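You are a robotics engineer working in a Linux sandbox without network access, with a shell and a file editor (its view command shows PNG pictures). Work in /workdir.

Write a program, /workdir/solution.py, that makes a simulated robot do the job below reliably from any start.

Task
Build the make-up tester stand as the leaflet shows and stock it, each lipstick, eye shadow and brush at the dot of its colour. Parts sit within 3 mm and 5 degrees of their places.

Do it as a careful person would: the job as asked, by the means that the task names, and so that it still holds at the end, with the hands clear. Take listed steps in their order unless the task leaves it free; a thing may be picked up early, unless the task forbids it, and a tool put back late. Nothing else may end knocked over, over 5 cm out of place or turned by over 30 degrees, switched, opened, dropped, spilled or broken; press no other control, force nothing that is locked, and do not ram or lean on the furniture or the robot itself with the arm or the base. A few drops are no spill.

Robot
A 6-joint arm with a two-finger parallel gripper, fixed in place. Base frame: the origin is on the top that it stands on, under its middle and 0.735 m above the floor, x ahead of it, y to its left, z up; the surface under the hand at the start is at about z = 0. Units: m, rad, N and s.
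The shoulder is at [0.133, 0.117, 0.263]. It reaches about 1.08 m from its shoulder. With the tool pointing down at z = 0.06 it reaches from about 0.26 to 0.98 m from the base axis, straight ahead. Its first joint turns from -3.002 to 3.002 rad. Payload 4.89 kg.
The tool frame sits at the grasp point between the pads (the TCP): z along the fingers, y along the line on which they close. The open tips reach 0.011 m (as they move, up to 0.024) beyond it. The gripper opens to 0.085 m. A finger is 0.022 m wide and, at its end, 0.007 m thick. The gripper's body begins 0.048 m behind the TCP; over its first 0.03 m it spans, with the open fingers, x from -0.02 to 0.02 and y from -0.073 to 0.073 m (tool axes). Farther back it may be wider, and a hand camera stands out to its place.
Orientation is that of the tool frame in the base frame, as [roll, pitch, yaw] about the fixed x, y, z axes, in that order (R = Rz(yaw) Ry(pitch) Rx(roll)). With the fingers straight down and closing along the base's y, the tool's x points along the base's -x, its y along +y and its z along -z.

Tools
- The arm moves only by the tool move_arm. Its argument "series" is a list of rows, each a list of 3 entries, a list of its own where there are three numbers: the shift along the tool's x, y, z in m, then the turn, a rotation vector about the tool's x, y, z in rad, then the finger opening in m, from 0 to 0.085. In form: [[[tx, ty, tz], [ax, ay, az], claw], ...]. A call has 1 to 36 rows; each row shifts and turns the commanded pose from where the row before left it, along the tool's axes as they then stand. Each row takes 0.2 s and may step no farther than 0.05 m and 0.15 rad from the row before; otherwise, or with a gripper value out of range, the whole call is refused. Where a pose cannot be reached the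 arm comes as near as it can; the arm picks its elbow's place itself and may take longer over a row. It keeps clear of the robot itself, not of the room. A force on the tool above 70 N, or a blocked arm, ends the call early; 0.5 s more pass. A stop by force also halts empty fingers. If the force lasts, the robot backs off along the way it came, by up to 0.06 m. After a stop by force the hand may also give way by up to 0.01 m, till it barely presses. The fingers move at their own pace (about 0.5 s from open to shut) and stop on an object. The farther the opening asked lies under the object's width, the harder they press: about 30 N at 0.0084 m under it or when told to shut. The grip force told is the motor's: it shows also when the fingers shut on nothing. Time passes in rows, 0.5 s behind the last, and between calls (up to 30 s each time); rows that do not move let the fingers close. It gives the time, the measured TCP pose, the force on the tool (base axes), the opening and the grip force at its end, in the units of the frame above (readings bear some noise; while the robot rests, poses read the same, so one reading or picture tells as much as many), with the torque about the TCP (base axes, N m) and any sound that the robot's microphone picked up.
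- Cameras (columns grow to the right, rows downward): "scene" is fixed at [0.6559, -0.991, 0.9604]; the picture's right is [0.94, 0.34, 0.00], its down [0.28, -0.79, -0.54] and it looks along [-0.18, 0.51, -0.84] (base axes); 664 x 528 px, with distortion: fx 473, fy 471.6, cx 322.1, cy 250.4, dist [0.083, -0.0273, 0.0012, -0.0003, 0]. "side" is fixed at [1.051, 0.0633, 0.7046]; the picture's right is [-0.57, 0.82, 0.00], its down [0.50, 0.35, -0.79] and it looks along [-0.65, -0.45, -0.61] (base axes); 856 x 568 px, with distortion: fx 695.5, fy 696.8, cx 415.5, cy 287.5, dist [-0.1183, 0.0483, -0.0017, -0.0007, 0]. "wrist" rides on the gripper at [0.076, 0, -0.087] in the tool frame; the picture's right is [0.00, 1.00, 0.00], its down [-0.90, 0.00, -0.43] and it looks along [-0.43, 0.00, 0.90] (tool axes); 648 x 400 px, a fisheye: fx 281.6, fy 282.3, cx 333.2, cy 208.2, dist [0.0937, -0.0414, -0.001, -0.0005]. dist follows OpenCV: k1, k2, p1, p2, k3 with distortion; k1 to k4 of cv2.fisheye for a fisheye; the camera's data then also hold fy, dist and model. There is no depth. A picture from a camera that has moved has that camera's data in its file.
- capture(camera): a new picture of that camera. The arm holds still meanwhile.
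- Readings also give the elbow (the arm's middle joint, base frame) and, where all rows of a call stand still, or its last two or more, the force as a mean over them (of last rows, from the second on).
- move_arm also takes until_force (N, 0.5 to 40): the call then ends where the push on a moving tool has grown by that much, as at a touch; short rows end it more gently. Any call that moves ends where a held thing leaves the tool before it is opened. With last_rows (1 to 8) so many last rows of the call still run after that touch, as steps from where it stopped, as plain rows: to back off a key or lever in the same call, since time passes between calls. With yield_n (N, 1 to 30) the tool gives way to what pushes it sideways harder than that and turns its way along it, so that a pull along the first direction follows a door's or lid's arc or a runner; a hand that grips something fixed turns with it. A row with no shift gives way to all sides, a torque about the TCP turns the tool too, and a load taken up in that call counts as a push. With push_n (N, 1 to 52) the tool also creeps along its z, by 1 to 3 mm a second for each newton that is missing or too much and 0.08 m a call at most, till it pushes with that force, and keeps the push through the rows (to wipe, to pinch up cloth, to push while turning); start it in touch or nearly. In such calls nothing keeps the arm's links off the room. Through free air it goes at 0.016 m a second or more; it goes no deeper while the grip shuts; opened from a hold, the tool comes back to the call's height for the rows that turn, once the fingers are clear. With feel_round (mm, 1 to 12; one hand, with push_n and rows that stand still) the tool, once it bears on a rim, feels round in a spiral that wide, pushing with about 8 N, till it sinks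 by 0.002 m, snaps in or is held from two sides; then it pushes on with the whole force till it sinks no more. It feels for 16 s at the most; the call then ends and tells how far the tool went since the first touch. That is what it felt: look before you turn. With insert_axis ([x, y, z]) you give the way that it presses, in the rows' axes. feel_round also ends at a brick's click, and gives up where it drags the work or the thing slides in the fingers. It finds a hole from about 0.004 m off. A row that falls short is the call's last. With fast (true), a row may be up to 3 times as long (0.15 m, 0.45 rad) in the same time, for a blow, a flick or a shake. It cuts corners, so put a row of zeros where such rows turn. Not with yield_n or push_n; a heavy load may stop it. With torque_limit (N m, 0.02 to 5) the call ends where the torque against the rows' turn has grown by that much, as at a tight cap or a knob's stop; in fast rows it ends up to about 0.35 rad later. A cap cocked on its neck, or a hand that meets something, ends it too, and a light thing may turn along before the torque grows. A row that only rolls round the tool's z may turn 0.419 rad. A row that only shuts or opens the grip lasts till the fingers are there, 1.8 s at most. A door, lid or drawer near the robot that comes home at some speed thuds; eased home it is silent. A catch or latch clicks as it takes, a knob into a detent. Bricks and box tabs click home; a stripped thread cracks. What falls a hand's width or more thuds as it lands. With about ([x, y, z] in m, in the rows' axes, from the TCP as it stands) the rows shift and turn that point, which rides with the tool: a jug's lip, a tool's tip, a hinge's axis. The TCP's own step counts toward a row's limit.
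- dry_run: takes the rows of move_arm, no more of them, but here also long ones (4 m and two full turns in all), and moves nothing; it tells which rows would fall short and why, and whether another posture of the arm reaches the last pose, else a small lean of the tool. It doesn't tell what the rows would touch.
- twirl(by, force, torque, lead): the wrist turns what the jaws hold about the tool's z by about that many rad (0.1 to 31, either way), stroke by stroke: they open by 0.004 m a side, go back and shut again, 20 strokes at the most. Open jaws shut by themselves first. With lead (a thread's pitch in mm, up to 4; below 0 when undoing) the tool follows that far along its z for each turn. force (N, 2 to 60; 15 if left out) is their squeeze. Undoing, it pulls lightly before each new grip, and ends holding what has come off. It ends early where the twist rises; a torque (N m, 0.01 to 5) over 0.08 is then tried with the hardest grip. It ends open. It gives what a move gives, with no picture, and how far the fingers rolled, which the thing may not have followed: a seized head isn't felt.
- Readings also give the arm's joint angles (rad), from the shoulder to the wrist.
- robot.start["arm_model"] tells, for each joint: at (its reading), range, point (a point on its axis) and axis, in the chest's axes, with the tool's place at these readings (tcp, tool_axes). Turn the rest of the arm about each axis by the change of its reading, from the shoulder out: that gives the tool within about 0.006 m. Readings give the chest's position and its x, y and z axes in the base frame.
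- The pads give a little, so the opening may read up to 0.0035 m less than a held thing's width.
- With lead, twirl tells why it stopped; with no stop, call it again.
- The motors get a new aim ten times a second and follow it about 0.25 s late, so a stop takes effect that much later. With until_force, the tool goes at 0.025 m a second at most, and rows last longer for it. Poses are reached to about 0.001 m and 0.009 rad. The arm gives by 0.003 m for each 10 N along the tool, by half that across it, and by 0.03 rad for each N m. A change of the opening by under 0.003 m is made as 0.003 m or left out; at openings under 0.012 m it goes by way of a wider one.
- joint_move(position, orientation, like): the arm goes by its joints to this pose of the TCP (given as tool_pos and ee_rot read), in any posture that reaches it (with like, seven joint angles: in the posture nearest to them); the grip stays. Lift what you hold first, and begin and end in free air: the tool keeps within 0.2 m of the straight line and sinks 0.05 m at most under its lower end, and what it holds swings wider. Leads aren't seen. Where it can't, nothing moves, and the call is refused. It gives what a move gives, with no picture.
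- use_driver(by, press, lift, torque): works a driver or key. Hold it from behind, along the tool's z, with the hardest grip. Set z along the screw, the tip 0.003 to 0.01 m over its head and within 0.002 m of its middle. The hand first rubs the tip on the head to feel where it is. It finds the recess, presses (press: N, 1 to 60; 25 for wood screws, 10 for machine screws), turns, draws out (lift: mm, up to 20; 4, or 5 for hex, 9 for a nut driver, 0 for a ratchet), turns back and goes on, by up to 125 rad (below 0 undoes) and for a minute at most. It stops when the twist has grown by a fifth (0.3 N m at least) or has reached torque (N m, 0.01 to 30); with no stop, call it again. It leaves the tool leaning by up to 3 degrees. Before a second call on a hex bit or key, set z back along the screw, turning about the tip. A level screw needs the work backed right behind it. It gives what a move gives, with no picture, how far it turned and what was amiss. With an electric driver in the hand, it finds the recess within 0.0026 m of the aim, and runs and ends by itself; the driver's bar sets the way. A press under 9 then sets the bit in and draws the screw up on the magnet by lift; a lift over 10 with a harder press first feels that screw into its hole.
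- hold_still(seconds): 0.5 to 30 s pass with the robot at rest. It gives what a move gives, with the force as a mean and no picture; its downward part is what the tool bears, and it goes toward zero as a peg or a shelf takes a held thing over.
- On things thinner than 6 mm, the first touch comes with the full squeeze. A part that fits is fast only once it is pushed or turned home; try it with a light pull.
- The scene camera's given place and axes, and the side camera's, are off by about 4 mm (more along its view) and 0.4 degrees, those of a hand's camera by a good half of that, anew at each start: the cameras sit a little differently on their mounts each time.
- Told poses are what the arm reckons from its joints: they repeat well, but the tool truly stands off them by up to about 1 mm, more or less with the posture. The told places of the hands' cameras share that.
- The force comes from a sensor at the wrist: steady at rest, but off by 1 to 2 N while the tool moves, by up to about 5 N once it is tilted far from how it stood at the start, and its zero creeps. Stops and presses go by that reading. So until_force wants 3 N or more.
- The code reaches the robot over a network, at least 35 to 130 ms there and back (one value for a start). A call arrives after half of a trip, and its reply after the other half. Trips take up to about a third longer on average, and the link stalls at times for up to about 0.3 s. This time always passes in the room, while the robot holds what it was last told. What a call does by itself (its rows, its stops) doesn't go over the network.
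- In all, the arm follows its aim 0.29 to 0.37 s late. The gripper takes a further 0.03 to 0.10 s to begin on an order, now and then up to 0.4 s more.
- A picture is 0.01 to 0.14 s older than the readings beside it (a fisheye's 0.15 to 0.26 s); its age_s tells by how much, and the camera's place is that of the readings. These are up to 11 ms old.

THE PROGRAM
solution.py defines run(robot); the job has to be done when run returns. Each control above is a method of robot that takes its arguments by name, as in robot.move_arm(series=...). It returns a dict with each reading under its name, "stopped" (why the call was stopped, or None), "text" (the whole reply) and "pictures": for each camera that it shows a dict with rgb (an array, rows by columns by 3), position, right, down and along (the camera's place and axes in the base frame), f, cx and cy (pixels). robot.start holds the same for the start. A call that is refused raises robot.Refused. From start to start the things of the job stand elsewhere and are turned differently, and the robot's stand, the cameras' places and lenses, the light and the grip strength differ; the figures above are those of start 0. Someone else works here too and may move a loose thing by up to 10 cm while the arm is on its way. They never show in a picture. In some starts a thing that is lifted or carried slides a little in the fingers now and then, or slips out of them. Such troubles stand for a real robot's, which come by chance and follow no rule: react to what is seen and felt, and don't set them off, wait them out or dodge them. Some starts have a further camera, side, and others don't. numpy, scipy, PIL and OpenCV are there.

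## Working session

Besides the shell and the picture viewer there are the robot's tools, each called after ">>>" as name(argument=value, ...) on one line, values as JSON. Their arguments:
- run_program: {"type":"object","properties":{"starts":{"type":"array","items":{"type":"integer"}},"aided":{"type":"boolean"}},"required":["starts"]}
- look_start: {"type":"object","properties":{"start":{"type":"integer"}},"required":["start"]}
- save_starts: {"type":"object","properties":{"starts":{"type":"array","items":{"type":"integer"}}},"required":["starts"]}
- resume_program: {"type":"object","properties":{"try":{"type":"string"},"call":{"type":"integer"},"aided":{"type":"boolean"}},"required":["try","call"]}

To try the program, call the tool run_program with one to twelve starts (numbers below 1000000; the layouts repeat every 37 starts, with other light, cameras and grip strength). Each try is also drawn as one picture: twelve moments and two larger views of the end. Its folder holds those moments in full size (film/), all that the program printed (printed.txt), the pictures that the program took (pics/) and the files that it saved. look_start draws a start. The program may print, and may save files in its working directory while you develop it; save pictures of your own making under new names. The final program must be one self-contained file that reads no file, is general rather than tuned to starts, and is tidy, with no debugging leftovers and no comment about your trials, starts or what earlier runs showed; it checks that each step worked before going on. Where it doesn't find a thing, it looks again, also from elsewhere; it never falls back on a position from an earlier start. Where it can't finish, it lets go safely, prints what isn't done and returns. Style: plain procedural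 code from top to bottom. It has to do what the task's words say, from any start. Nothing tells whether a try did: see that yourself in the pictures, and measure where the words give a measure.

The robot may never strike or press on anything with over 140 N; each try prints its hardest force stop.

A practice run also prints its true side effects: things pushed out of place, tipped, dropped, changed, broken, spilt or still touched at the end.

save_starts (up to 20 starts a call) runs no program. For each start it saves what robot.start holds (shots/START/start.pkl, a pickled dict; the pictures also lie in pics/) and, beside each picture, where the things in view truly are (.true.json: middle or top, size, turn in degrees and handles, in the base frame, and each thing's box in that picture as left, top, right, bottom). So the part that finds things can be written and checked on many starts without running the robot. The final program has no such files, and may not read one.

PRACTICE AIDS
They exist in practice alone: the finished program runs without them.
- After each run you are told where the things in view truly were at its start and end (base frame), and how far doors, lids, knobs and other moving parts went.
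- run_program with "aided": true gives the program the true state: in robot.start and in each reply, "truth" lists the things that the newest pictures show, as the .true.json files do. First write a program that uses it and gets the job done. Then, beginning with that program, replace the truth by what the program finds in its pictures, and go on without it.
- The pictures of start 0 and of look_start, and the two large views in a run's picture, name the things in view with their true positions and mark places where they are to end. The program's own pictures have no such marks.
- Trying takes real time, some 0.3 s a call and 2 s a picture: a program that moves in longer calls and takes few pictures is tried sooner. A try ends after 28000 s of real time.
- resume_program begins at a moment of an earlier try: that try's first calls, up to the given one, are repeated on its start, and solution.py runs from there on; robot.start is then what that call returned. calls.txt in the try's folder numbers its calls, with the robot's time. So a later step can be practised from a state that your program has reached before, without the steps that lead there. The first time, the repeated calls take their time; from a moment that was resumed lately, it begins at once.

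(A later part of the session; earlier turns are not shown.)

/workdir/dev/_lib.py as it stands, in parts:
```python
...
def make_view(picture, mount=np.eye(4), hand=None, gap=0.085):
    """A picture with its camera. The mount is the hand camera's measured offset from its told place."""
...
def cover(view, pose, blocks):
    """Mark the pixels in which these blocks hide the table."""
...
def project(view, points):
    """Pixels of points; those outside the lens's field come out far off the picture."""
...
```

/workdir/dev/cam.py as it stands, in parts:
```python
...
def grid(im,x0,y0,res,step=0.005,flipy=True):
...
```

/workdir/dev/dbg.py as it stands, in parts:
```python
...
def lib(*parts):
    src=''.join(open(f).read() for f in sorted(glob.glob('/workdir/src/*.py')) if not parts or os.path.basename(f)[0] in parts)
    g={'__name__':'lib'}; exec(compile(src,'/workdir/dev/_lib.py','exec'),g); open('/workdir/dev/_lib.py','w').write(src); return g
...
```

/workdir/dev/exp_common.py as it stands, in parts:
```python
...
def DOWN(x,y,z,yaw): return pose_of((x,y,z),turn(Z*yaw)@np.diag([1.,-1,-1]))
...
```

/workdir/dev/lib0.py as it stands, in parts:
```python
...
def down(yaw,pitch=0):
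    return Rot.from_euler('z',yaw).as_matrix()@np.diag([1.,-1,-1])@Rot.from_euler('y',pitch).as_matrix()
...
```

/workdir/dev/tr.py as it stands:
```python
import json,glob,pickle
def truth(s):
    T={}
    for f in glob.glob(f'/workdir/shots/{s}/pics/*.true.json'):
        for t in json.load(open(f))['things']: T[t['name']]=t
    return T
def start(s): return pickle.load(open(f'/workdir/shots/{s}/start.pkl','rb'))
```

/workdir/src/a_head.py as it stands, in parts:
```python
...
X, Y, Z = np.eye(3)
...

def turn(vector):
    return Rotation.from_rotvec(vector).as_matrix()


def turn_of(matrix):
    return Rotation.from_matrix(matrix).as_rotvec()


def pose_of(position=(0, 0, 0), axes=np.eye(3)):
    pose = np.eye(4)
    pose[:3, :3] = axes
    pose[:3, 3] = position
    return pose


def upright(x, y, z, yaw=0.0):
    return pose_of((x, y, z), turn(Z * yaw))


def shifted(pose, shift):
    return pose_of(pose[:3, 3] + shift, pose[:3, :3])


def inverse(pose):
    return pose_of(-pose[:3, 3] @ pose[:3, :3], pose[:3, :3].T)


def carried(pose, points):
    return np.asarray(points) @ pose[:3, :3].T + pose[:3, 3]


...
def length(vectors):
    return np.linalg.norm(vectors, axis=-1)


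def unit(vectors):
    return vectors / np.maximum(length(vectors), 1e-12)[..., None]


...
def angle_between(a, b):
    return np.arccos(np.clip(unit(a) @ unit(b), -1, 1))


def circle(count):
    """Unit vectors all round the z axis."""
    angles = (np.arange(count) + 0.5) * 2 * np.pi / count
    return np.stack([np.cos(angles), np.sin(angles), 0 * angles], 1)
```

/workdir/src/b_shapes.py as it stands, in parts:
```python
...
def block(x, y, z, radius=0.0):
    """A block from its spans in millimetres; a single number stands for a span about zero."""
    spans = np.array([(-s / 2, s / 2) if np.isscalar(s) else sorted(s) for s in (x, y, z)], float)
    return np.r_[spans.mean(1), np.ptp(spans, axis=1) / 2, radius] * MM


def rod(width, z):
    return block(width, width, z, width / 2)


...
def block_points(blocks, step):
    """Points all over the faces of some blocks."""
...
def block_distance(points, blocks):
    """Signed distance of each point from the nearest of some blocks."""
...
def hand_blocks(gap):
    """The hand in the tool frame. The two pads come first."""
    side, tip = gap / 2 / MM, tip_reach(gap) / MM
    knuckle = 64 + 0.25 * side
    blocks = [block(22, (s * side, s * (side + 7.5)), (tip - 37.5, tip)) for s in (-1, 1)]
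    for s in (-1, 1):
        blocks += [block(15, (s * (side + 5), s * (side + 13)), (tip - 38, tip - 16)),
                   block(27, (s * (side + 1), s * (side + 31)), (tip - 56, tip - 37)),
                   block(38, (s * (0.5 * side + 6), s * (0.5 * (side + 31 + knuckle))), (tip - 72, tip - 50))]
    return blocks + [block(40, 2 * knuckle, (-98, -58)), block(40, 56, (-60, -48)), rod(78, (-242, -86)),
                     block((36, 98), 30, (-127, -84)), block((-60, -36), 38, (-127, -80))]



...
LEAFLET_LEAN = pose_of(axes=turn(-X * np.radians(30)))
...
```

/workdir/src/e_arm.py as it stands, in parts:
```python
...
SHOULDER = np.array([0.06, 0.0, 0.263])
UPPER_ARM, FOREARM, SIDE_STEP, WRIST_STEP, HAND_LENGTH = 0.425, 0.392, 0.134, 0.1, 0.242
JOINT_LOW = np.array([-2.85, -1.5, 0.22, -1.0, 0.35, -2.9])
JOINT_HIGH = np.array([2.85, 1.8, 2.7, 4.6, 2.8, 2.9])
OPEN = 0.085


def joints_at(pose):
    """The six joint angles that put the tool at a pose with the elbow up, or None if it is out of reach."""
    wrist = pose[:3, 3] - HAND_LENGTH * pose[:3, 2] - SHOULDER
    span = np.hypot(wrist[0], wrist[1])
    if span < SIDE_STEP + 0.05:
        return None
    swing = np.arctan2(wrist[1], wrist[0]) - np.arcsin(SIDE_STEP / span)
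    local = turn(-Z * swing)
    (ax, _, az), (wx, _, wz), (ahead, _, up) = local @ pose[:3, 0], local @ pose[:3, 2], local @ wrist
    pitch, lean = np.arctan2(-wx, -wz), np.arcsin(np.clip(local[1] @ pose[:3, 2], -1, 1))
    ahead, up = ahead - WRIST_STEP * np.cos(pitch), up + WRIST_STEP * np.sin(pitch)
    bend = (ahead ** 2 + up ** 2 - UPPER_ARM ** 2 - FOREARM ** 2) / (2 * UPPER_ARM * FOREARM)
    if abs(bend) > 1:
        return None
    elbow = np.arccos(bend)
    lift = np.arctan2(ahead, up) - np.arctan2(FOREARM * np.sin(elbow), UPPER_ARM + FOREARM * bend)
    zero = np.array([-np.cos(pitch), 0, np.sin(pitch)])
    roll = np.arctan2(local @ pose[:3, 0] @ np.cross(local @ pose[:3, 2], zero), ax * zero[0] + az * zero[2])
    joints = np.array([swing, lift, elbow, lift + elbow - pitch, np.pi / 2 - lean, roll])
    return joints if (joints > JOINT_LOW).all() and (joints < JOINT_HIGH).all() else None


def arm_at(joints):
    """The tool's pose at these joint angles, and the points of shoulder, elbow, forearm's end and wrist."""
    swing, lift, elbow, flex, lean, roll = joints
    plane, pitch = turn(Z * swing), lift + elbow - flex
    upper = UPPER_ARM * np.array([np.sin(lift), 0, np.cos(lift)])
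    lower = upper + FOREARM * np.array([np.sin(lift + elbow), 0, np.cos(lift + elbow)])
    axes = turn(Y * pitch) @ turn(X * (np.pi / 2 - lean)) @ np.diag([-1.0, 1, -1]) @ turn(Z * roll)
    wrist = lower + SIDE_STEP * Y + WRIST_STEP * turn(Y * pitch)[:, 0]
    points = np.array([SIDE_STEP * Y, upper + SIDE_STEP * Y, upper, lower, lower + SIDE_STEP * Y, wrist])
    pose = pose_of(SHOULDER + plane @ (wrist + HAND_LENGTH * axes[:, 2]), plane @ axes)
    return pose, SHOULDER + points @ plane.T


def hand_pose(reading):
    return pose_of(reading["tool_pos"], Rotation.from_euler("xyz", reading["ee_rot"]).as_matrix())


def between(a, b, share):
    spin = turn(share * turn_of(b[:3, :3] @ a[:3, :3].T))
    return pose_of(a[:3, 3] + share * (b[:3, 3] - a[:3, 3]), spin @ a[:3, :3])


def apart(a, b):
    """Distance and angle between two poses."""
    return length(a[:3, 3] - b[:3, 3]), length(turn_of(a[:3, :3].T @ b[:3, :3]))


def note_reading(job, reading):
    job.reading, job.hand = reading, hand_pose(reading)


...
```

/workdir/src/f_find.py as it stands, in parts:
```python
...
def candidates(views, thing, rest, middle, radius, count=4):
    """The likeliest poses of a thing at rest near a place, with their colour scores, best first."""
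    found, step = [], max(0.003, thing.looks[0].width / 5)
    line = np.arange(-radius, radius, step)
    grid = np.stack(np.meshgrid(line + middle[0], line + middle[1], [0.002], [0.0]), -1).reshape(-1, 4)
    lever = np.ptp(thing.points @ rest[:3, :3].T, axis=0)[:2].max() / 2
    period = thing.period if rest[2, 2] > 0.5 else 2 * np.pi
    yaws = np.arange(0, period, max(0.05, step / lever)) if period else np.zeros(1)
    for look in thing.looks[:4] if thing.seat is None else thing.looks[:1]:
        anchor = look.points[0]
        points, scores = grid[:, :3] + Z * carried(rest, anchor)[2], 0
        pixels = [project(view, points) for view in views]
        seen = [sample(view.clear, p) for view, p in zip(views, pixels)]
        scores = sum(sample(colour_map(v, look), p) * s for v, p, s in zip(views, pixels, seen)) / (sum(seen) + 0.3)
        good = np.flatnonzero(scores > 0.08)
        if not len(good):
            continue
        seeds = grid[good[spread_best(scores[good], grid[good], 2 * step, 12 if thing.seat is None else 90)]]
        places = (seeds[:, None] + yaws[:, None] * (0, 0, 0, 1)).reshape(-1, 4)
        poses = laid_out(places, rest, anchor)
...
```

View /workdir/v/a.png

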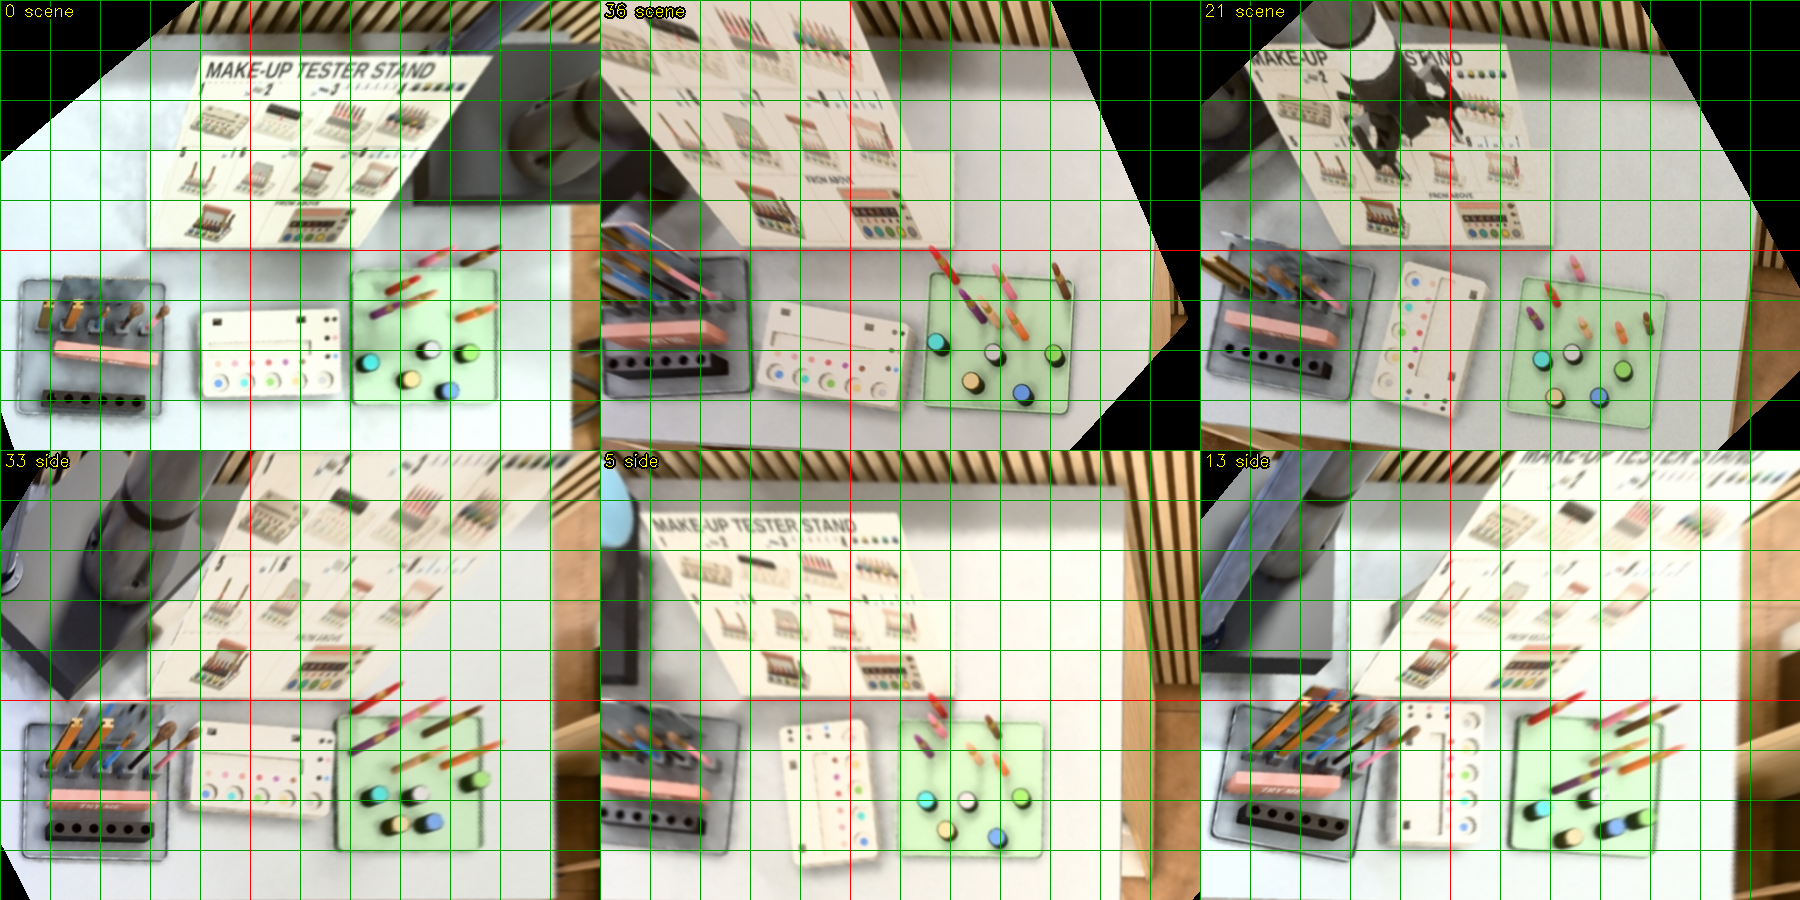

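```bash
cd /workdir; python3 - <<'EOF'
p='/workdir/src/b_shapes.py'; s=open(p).read()
s=s.replace("rod(78, (-242, -86))","rod(82, (-298, -86))")
open(p,'w').write(s)
p='/workdir/src/e_arm.py'; s=open(p).read()
s=s.replace("JOINT_LOW = np.array([-2.85, -1.5, 0.22, -1.0, 0.35, -2.9])\nJOINT_HIGH = np.array([2.85, 1.8, 2.7, 4.6, 2.8, 2.9])","JOINT_LOW = np.array([-2.85, -1.5, 0.3, -1.0, 0.35, -2.9])\nJOINT_HIGH = np.array([2.85, 1.8, 2.78, 4.6, 2.8, 2.9])")
s=s.replace("OPEN = 0.085\n","OPEN = 0.085\nDOWN = np.diag([-1.0, 1, -1])\n")
s=s.replace("if span < SIDE_STEP + 0.05:","if span < SIDE_STEP + 0.04:")
a=s.index('def arm_at'); b=s.index('def hand_pose')
s=s[:a]+'''def arm_at(joints):
    """The poses of upper arm, forearm, wrist and tool at these joint angles."""
    swing, lift, elbow, flex, lean, roll = joints
    upper = pose_of(SHOULDER, turn(Z * swing) @ turn(Y * lift))
    fore = upper @ pose_of(Z * UPPER_ARM, turn(Y * elbow))
    wrist = fore @ pose_of(Z * FOREARM + Y * SIDE_STEP, turn(-Y * flex))
    axes = turn(X * (np.pi / 2 - lean)) @ DOWN @ turn(Z * roll)
    return upper, fore, wrist, wrist @ pose_of(X * WRIST_STEP + HAND_LENGTH * axes[:, 2], axes)


'''+s[b:]
a=s.index('def note_reading')
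s=s[:a]+'''def line(a, b, step):
    """The poses after a on the straight way to b."""
    distance, angle = apart(a, b)
    count = max(1, int(np.ceil(distance / step)), int(np.ceil(angle / 0.13)))
    return [between(a, b, (i + 1) / count) for i in range(count)]


def note_reading(job, reading):
    job.reading, job.hand = reading, hand_pose(reading)


def move(job, poses=(), gap=None, step=0.04, rest=2, **options):
    """Lead the tool from where it is in straight lines through some poses; returns why it stopped early, or None."""
    job.gap = job.gap if gap is None else float(np.clip(gap, 0, OPEN))
    stations = [job.hand]
    for pose in poses:
        stations += line(stations[-1], pose, step)
    stations += stations[-1:] * rest
    steps = [inverse(a) @ b for a, b in zip(stations, stations[1:])]
    rows = [[np.round(s[:3, 3], 7).tolist(), np.round(turn_of(s[:3, :3]), 7).tolist(), job.gap] for s in steps]
    for first in range(0, len(rows), 36):
        note_reading(job, job.robot.move_arm(series=rows[first:first + 36], **options))
        if job.reading["stopped"]:
            break
    return job.reading["stopped"]


def snapshot(job):
    picture = job.robot.capture(camera="wrist")["pictures"]["wrist"]
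    view = make_view(picture, job.mount, job.hand, job.reading["finger_gap"])
    if job.load is not None:
        cover(view, job.hand @ job.hold, job.load.shape.blocks)
    return view
'''
open(p,'w').write(s)
p='/workdir/src/a_head.py'; s=open(p).read()
s=s.replace('''def turn(vector):
    return Rotation.from_rotvec(vector).as_matrix()
''','''def turn(vector):
    return cv2.Rodrigues(np.array(vector, float))[0]
''')
open(p,'w').write(s)
p='/workdir/src/f_find.py'; s=open(p).read()
s=s.replace("    line = np.arange(-radius, radius, step)\n    grid = np.stack(np.meshgrid(line + middle[0], line + middle[1],","    span = np.arange(-radius, radius, step)\n    grid = np.stack(np.meshgrid(span + middle[0], span + middle[1],")
s=s.replace("        points, scores = grid[:, :3] + Z * carried(rest, anchor)[2], 0\n        pixels = [project(view, points) for view in views]","        pixels = [project(view, grid[:, :3] + Z * carried(rest, anchor)[2]) for view in views]")
open(p,'w').write(s)
EOF
cat > src/g_plan.py <<'EOF'


# ------------------------------------------------------------------ keeping clear
# A solid is a block placed in the room: [middle, nine numbers of its axes, half sizes, radius].

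def solids(pose, blocks):
    blocks = np.array(blocks)
    return np.c_[carried(pose, blocks[:, :3]), np.tile(pose[:3, :3].ravel(), (len(blocks), 1)), blocks[:, 3:]]


def solid_parts(solid):
    """Middle, axes, the half sizes without the rounding, and the radius."""
    axes = solid[..., 3:12].reshape(solid.shape[:-1] + (3, 3))
    return solid[..., :3], axes, solid[..., 12:15] - solid[..., 15:] * (1, 1, 0), solid[..., 15:]


def extent(solid, ways):
    """How far solids reach out from their middles in some directions."""
    _, axes, core, radius = solid_parts(solid)
    local = np.abs(ways @ axes)
    return (local * core[..., None, :]).sum(-1) + radius * np.hypot(local[..., 0], local[..., 1])


def nearest_in(solid, points):
    middle, axes, core, radius = solid_parts(solid)
    local = np.einsum("pi,pij->pj", points - middle, axes)
    inside = np.clip(local, -core, core)
    over = (local - inside) * (1, 1, 0)
    return middle + np.einsum("pij,pj->pi", axes, inside + unit(over) * np.minimum(length(over)[:, None], radius))


def clearance(first, second, most=0.03):
    """For each of several sets of solids, its least distance from the solids of the second; negative if they meet."""
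    apart_boxes = (np.abs(first[..., :, None, :3] - second[..., None, :, :3])
                   - extent(first, np.eye(3))[..., :, None, :] - extent(second, np.eye(3))[..., None, :, :])
    which, i, j = np.nonzero(apart_boxes.max(-1) < most)
    a, b = first[which, i], second[j] if second.ndim == 2 else second[which, j]
    sides_a, sides_b = (solid_parts(s)[1].swapaxes(1, 2) for s in (a, b))
    ways, on_a = [sides_a, sides_b, np.cross(sides_a[:, :, None], sides_b[:, None]).reshape(-1, 9, 3)], a[:, :3]
    for _ in range(3):
        on_b = nearest_in(b, on_a)
        on_a = nearest_in(a, on_b)
        ways.append((on_a - on_b)[:, None])
    ways = np.concatenate(ways, 1)
    ways = np.where(length(ways)[..., None] > 1e-6, unit(ways), Z)
    gaps = np.abs(np.einsum("pwi,pi->pw", ways, a[:, :3] - b[:, :3])) - extent(a, ways) - extent(b, ways)
    least = np.full(len(first), most)
    np.minimum.at(least, which, gaps.max(1, initial=-1))
    return least


ACROSS, AHEAD = pose_of(axes=turn(-X * np.pi / 2)), pose_of(axes=turn(Y * np.pi / 2))
TABLE = solids(np.eye(4), [block(4000, 4000, (-100, 0))])
ROBOT_STAND = solids(np.eye(4), [block((-125, 155), (-215, 135), (50, 104)), rod(220, (0, 60)),
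                                 block((-110, -40), (-200, -130), (100, 1200), 35)])
ROBOT_COLUMN = solids(upright(*SHOULDER[:2], 0), [rod(155, (100, 335))])


def arm_solids(joints):
    """The shoulder's housing, the upper arm, the elbow, the forearm and the wrist's two housings."""
    upper, fore, wrist, _ = arm_at(joints)
    return np.vstack([solids(upper @ ACROSS, [rod(126, (40, 220))]),
                      solids(upper, [block(104, (86, 190), (0, 425), 52)]),
                      solids(fore @ ACROSS, [rod(126, (-60, 205))]), solids(fore, [rod(96, (0, 392))]),
                      solids(wrist @ ACROSS, [rod(92, (-190, 0))]), solids(wrist @ AHEAD, [rod(92, (-60, 100))])])


def thing_solids(thing, pose):
    if thing.kind != "leaflet":
        return solids(pose, thing.shape.blocks)
    foot = solids(pose @ inverse(LEAFLET_LEAN), [block(426, (-3, 200), (0, 5))])
    return np.vstack([solids(pose, [block(426, (-3, 6), (0, 307))]), foot])


def standing(job, but=()):
    """The things whose places are known, without the one in the hand."""
    return [t for t in job.things if t.pose is not None and t is not job.load and not any(t is b for b in but)]


def obstacles(job, but=()):
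    return np.vstack([TABLE, ROBOT_STAND] + job.holders + [thing_solids(t, t.pose) for t in standing(job, but)])


def room(poses, gap, world, load=None):
    """The clearance of arm, hand and load (solids in the tool's frame) at each pose; -1 where it is out of reach."""
    joints = [joints_at(pose) for pose in poses]
    reached = [i for i, angles in enumerate(joints) if angles is not None]
    result = np.full(len(poses), -1.0)
    if reached:
        own = solids(np.eye(4), hand_blocks(gap))
        own = own if load is None else np.vstack([own, load])
        tools = np.array([poses[i] for i in reached])
        middles = np.einsum("kij,nj->kni", tools[:, :3, :3], own[:, :3]) + tools[:, None, :3, 3]
        axes = (tools[:, None, :3, :3] @ solid_parts(own)[1]).reshape(len(tools), -1, 9)
        hands = np.concatenate([middles, axes, np.tile(own[:, 12:], (len(tools), 1, 1))], 2)
        arms = np.array([arm_solids(joints[i]) for i in reached])
        ends = np.concatenate([hands, arms[:, 5:]], 1)
        result[reached] = np.min([clearance(hands, world), clearance(arms, world, 0.04) - 0.01,
                                  clearance(ends, arms[:, :2], 0.04) - 0.01, clearance(ends, ROBOT_COLUMN)], 0)
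    return result


# ------------------------------------------------------------------ ways through the room

CRUISE = 0.095


def load_solids(job):
    return None if job.load is None else solids(job.hold, job.load.shape.blocks)


def raised(pose, rise):
    """A pose this much higher, moved towards or away from the robot as far as the arm needs."""
    out = unit((pose[:3, 3] - SHOULDER) * (1, 1, 0))
    choices = (shifted(pose, Z * rise + out * d) for d in (0, -0.015, 0.015, -0.03, 0.03, -0.06, 0.06, -0.1))
    return next((choice for choice in choices if joints_at(choice) is not None), None)


def lowest(job, pose):
    """The height of the lowest point of the fingers and their load."""
    own = solids(pose, hand_blocks(job.gap)[:2])
    own = own if job.load is None else np.vstack([own, solids(pose @ job.hold, job.load.shape.blocks)])
    return (own[:, 2] - extent(own, Z[None])[:, 0]).min()


def swept(a, b):
    """The poses from a to b with all joints turning evenly."""
    first, last = joints_at(a), joints_at(b)
    count = int(max(np.abs((last - first) * (1, 1, 1, 0.5, 0.5, 0.5)).max() / 0.06, apart(a, b)[0] / 0.035)) + 1
    return [arm_at(first + (last - first) * i / count)[3] for i in range(count + 1)]


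def route(job, start, goal):
    """The lowest clear way from one pose to another: up, across and down. None if there is none."""
    world, load = obstacles(job), load_solids(job)
    ends = room([start, goal], job.gap, world, load)
    near = length(start[:2, 3] - goal[:2, 3]) < 0.09 and apart(start, goal)[1] < 0.6
    for margin in (0.015, 0.006):
        for height in np.r_[[0.0] * near, CRUISE + np.arange(0, 0.26, 0.025)]:
            a, b = (raised(pose, max(0, height - lowest(job, pose))) for pose in (start, goal))
            if a is None or b is None:
                continue
            across = swept(a, b)
            if room(across, job.gap, world, load).min() < (margin if height else min(margin, max(0.7 * ends.min(), 0.002))):
                continue
            if all(room(line(end, top, 0.012), job.gap, world, load).min() > min(0.002, free - 0.001)
                   for end, top, free in zip((start, goal), (a, b), ends) if joints_at(end) is not None):
                return [a] + across + [b, goal]
    return None


def travel(job, goal):
    """Take the hand to a pose by a clear way; says whether it got there."""
    for _ in range(2):
        way = route(job, job.hand, goal)
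        if way is None or move(job, way):
            return False
        distance, angle = apart(job.hand, goal)
        if distance < 0.004 and angle < 0.03:
            return True
    return False


def effort(a, b):
    """A measure of the joints' work between two poses."""
    first, last = joints_at(a), joints_at(b)
    return 0 if first is None else np.abs((last - first) * (1, 1, 1, 0.5, 0.5, 0.5)).max()


def view_from_above(job, point, distance, others=()):
    """A new picture of a point from about this distance, from elsewhere than the other views; or None."""
    sight, poses, costs = turn(-Y * 0.2)[:, 2], [], []
    for lean in [0 * Z] + list(circle(6) * 0.3) + list(circle(6) * 0.6):
        for yaw in np.arange(12) * np.pi / 6:
            axes = turn(lean) @ turn(Z * yaw) @ DOWN
            eye = point - distance * axes @ sight
            pose = pose_of(eye - axes @ job.camera[:3, 3], axes)
            spread = min([angle_between(eye - point, view.pose[:3, 3] - point) for view in others], default=1)
            if spread > 0.33 and lowest(job, pose) > min(0.17, 0.5 * distance) and joints_at(pose) is not None:
                poses.append(pose)
                costs.append(effort(job.hand, pose) + 3 * angle_between(eye - point, Z) + length(lean))
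    free = room(poses, job.gap, obstacles(job), load_solids(job))
    for i in [i for i in np.argsort(costs) if free[i] > 0.016][:5]:
        if travel(job, poses[i]):
            return snapshot(job)
    return None


def views_of(job, point, distance, count=2):
    views = []
    for _ in range(count):
        view = view_from_above(job, np.asarray(point, float), distance, views)
        views += [view] * (view is not None)
    return views
EOF
cat > dev/t4.py <<'EOF'
from dbg import *
import time
L=lib(); globals().update({k:v for k,v in L.items() if not k.startswith('__')})
rng=np.random.default_rng(0); errs=[]
for k in range(300):
    A=[block(20,8,30,0) if k%2 else rod(18,(0,40))]; B=[block(60,30,28) if k%3 else rod(36,(0,18))]
    pa=pose_of(rng.normal(0,0.025,3),turn(rng.normal(0,1,3))); pb=pose_of((0,0,0),turn(rng.normal(0,1,3)))
    c=clearance(solids(pa,A)[None],solids(pb,B))[0]; t=block_distance(carried(inverse(pb)@pa,block_points(A,0.0007)),B).min()
    if 0<t<0.03: errs.append((t-c,t))
errs=np.array(errs); print(len(errs),np.percentile(errs[:,0]*1000,[0,50,90,99,100]))
st=start(0); H=hand_pose(st); q=joints_at(H); print(q,np.abs(arm_at(q)[3]-H).max())
t0=time.time(); print(room([H]*200,0.05,np.vstack([TABLE,ROBOT_STAND]))[:2],time.time()-t0)
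for r in (0.2,0.22,0.24,0.26,0.28,0.3):
    print(r,[np.round(room([pose_of((0.06+r,0,z),turn(Z*y)@DOWN) for y in (0,1.57,-1.57)],0.03,np.vstack([TABLE,ROBOT_STAND])),3).tolist() for z in (0.05,0.1,0.2)])
EOF
python3 dev/t4.py
```

```text
155 [-1.56125113e-14  1.25705209e-03  8.15631272e-02  4.78901049e-01
  8.52830473e-01]
[-0.56092173 -0.12593462  2.13513726  2.00888757  1.57029436 -0.56051446] 2.220446049250313e-16
[0.03 0.03] 0.05536651611328125
0.2 [[-1.0, -1.0, -1.0], [-1.0, -1.0, -1.0], [-0.005, 0.012, 0.002]]
0.22 [[-1.0, -1.0, -1.0], [-1.0, -1.0, -1.0], [0.017, 0.03, 0.03]]
0.24 [[-1.0, -1.0, -1.0], [-1.0, -1.0, -1.0], [0.03, 0.03, 0.03]]
0.26 [[-1.0, -1.0, -1.0], [-1.0, -1.0, -1.0], [0.03, 0.03, 0.03]]
0.28 [[-1.0, -1.0, -1.0], [0.019, 0.019, 0.019], [0.03, 0.03, 0.03]]
0.3 [[0.026, 0.026, 0.026], [0.03, 0.03, 0.03], [0.03, 0.03, 0.03]]
```

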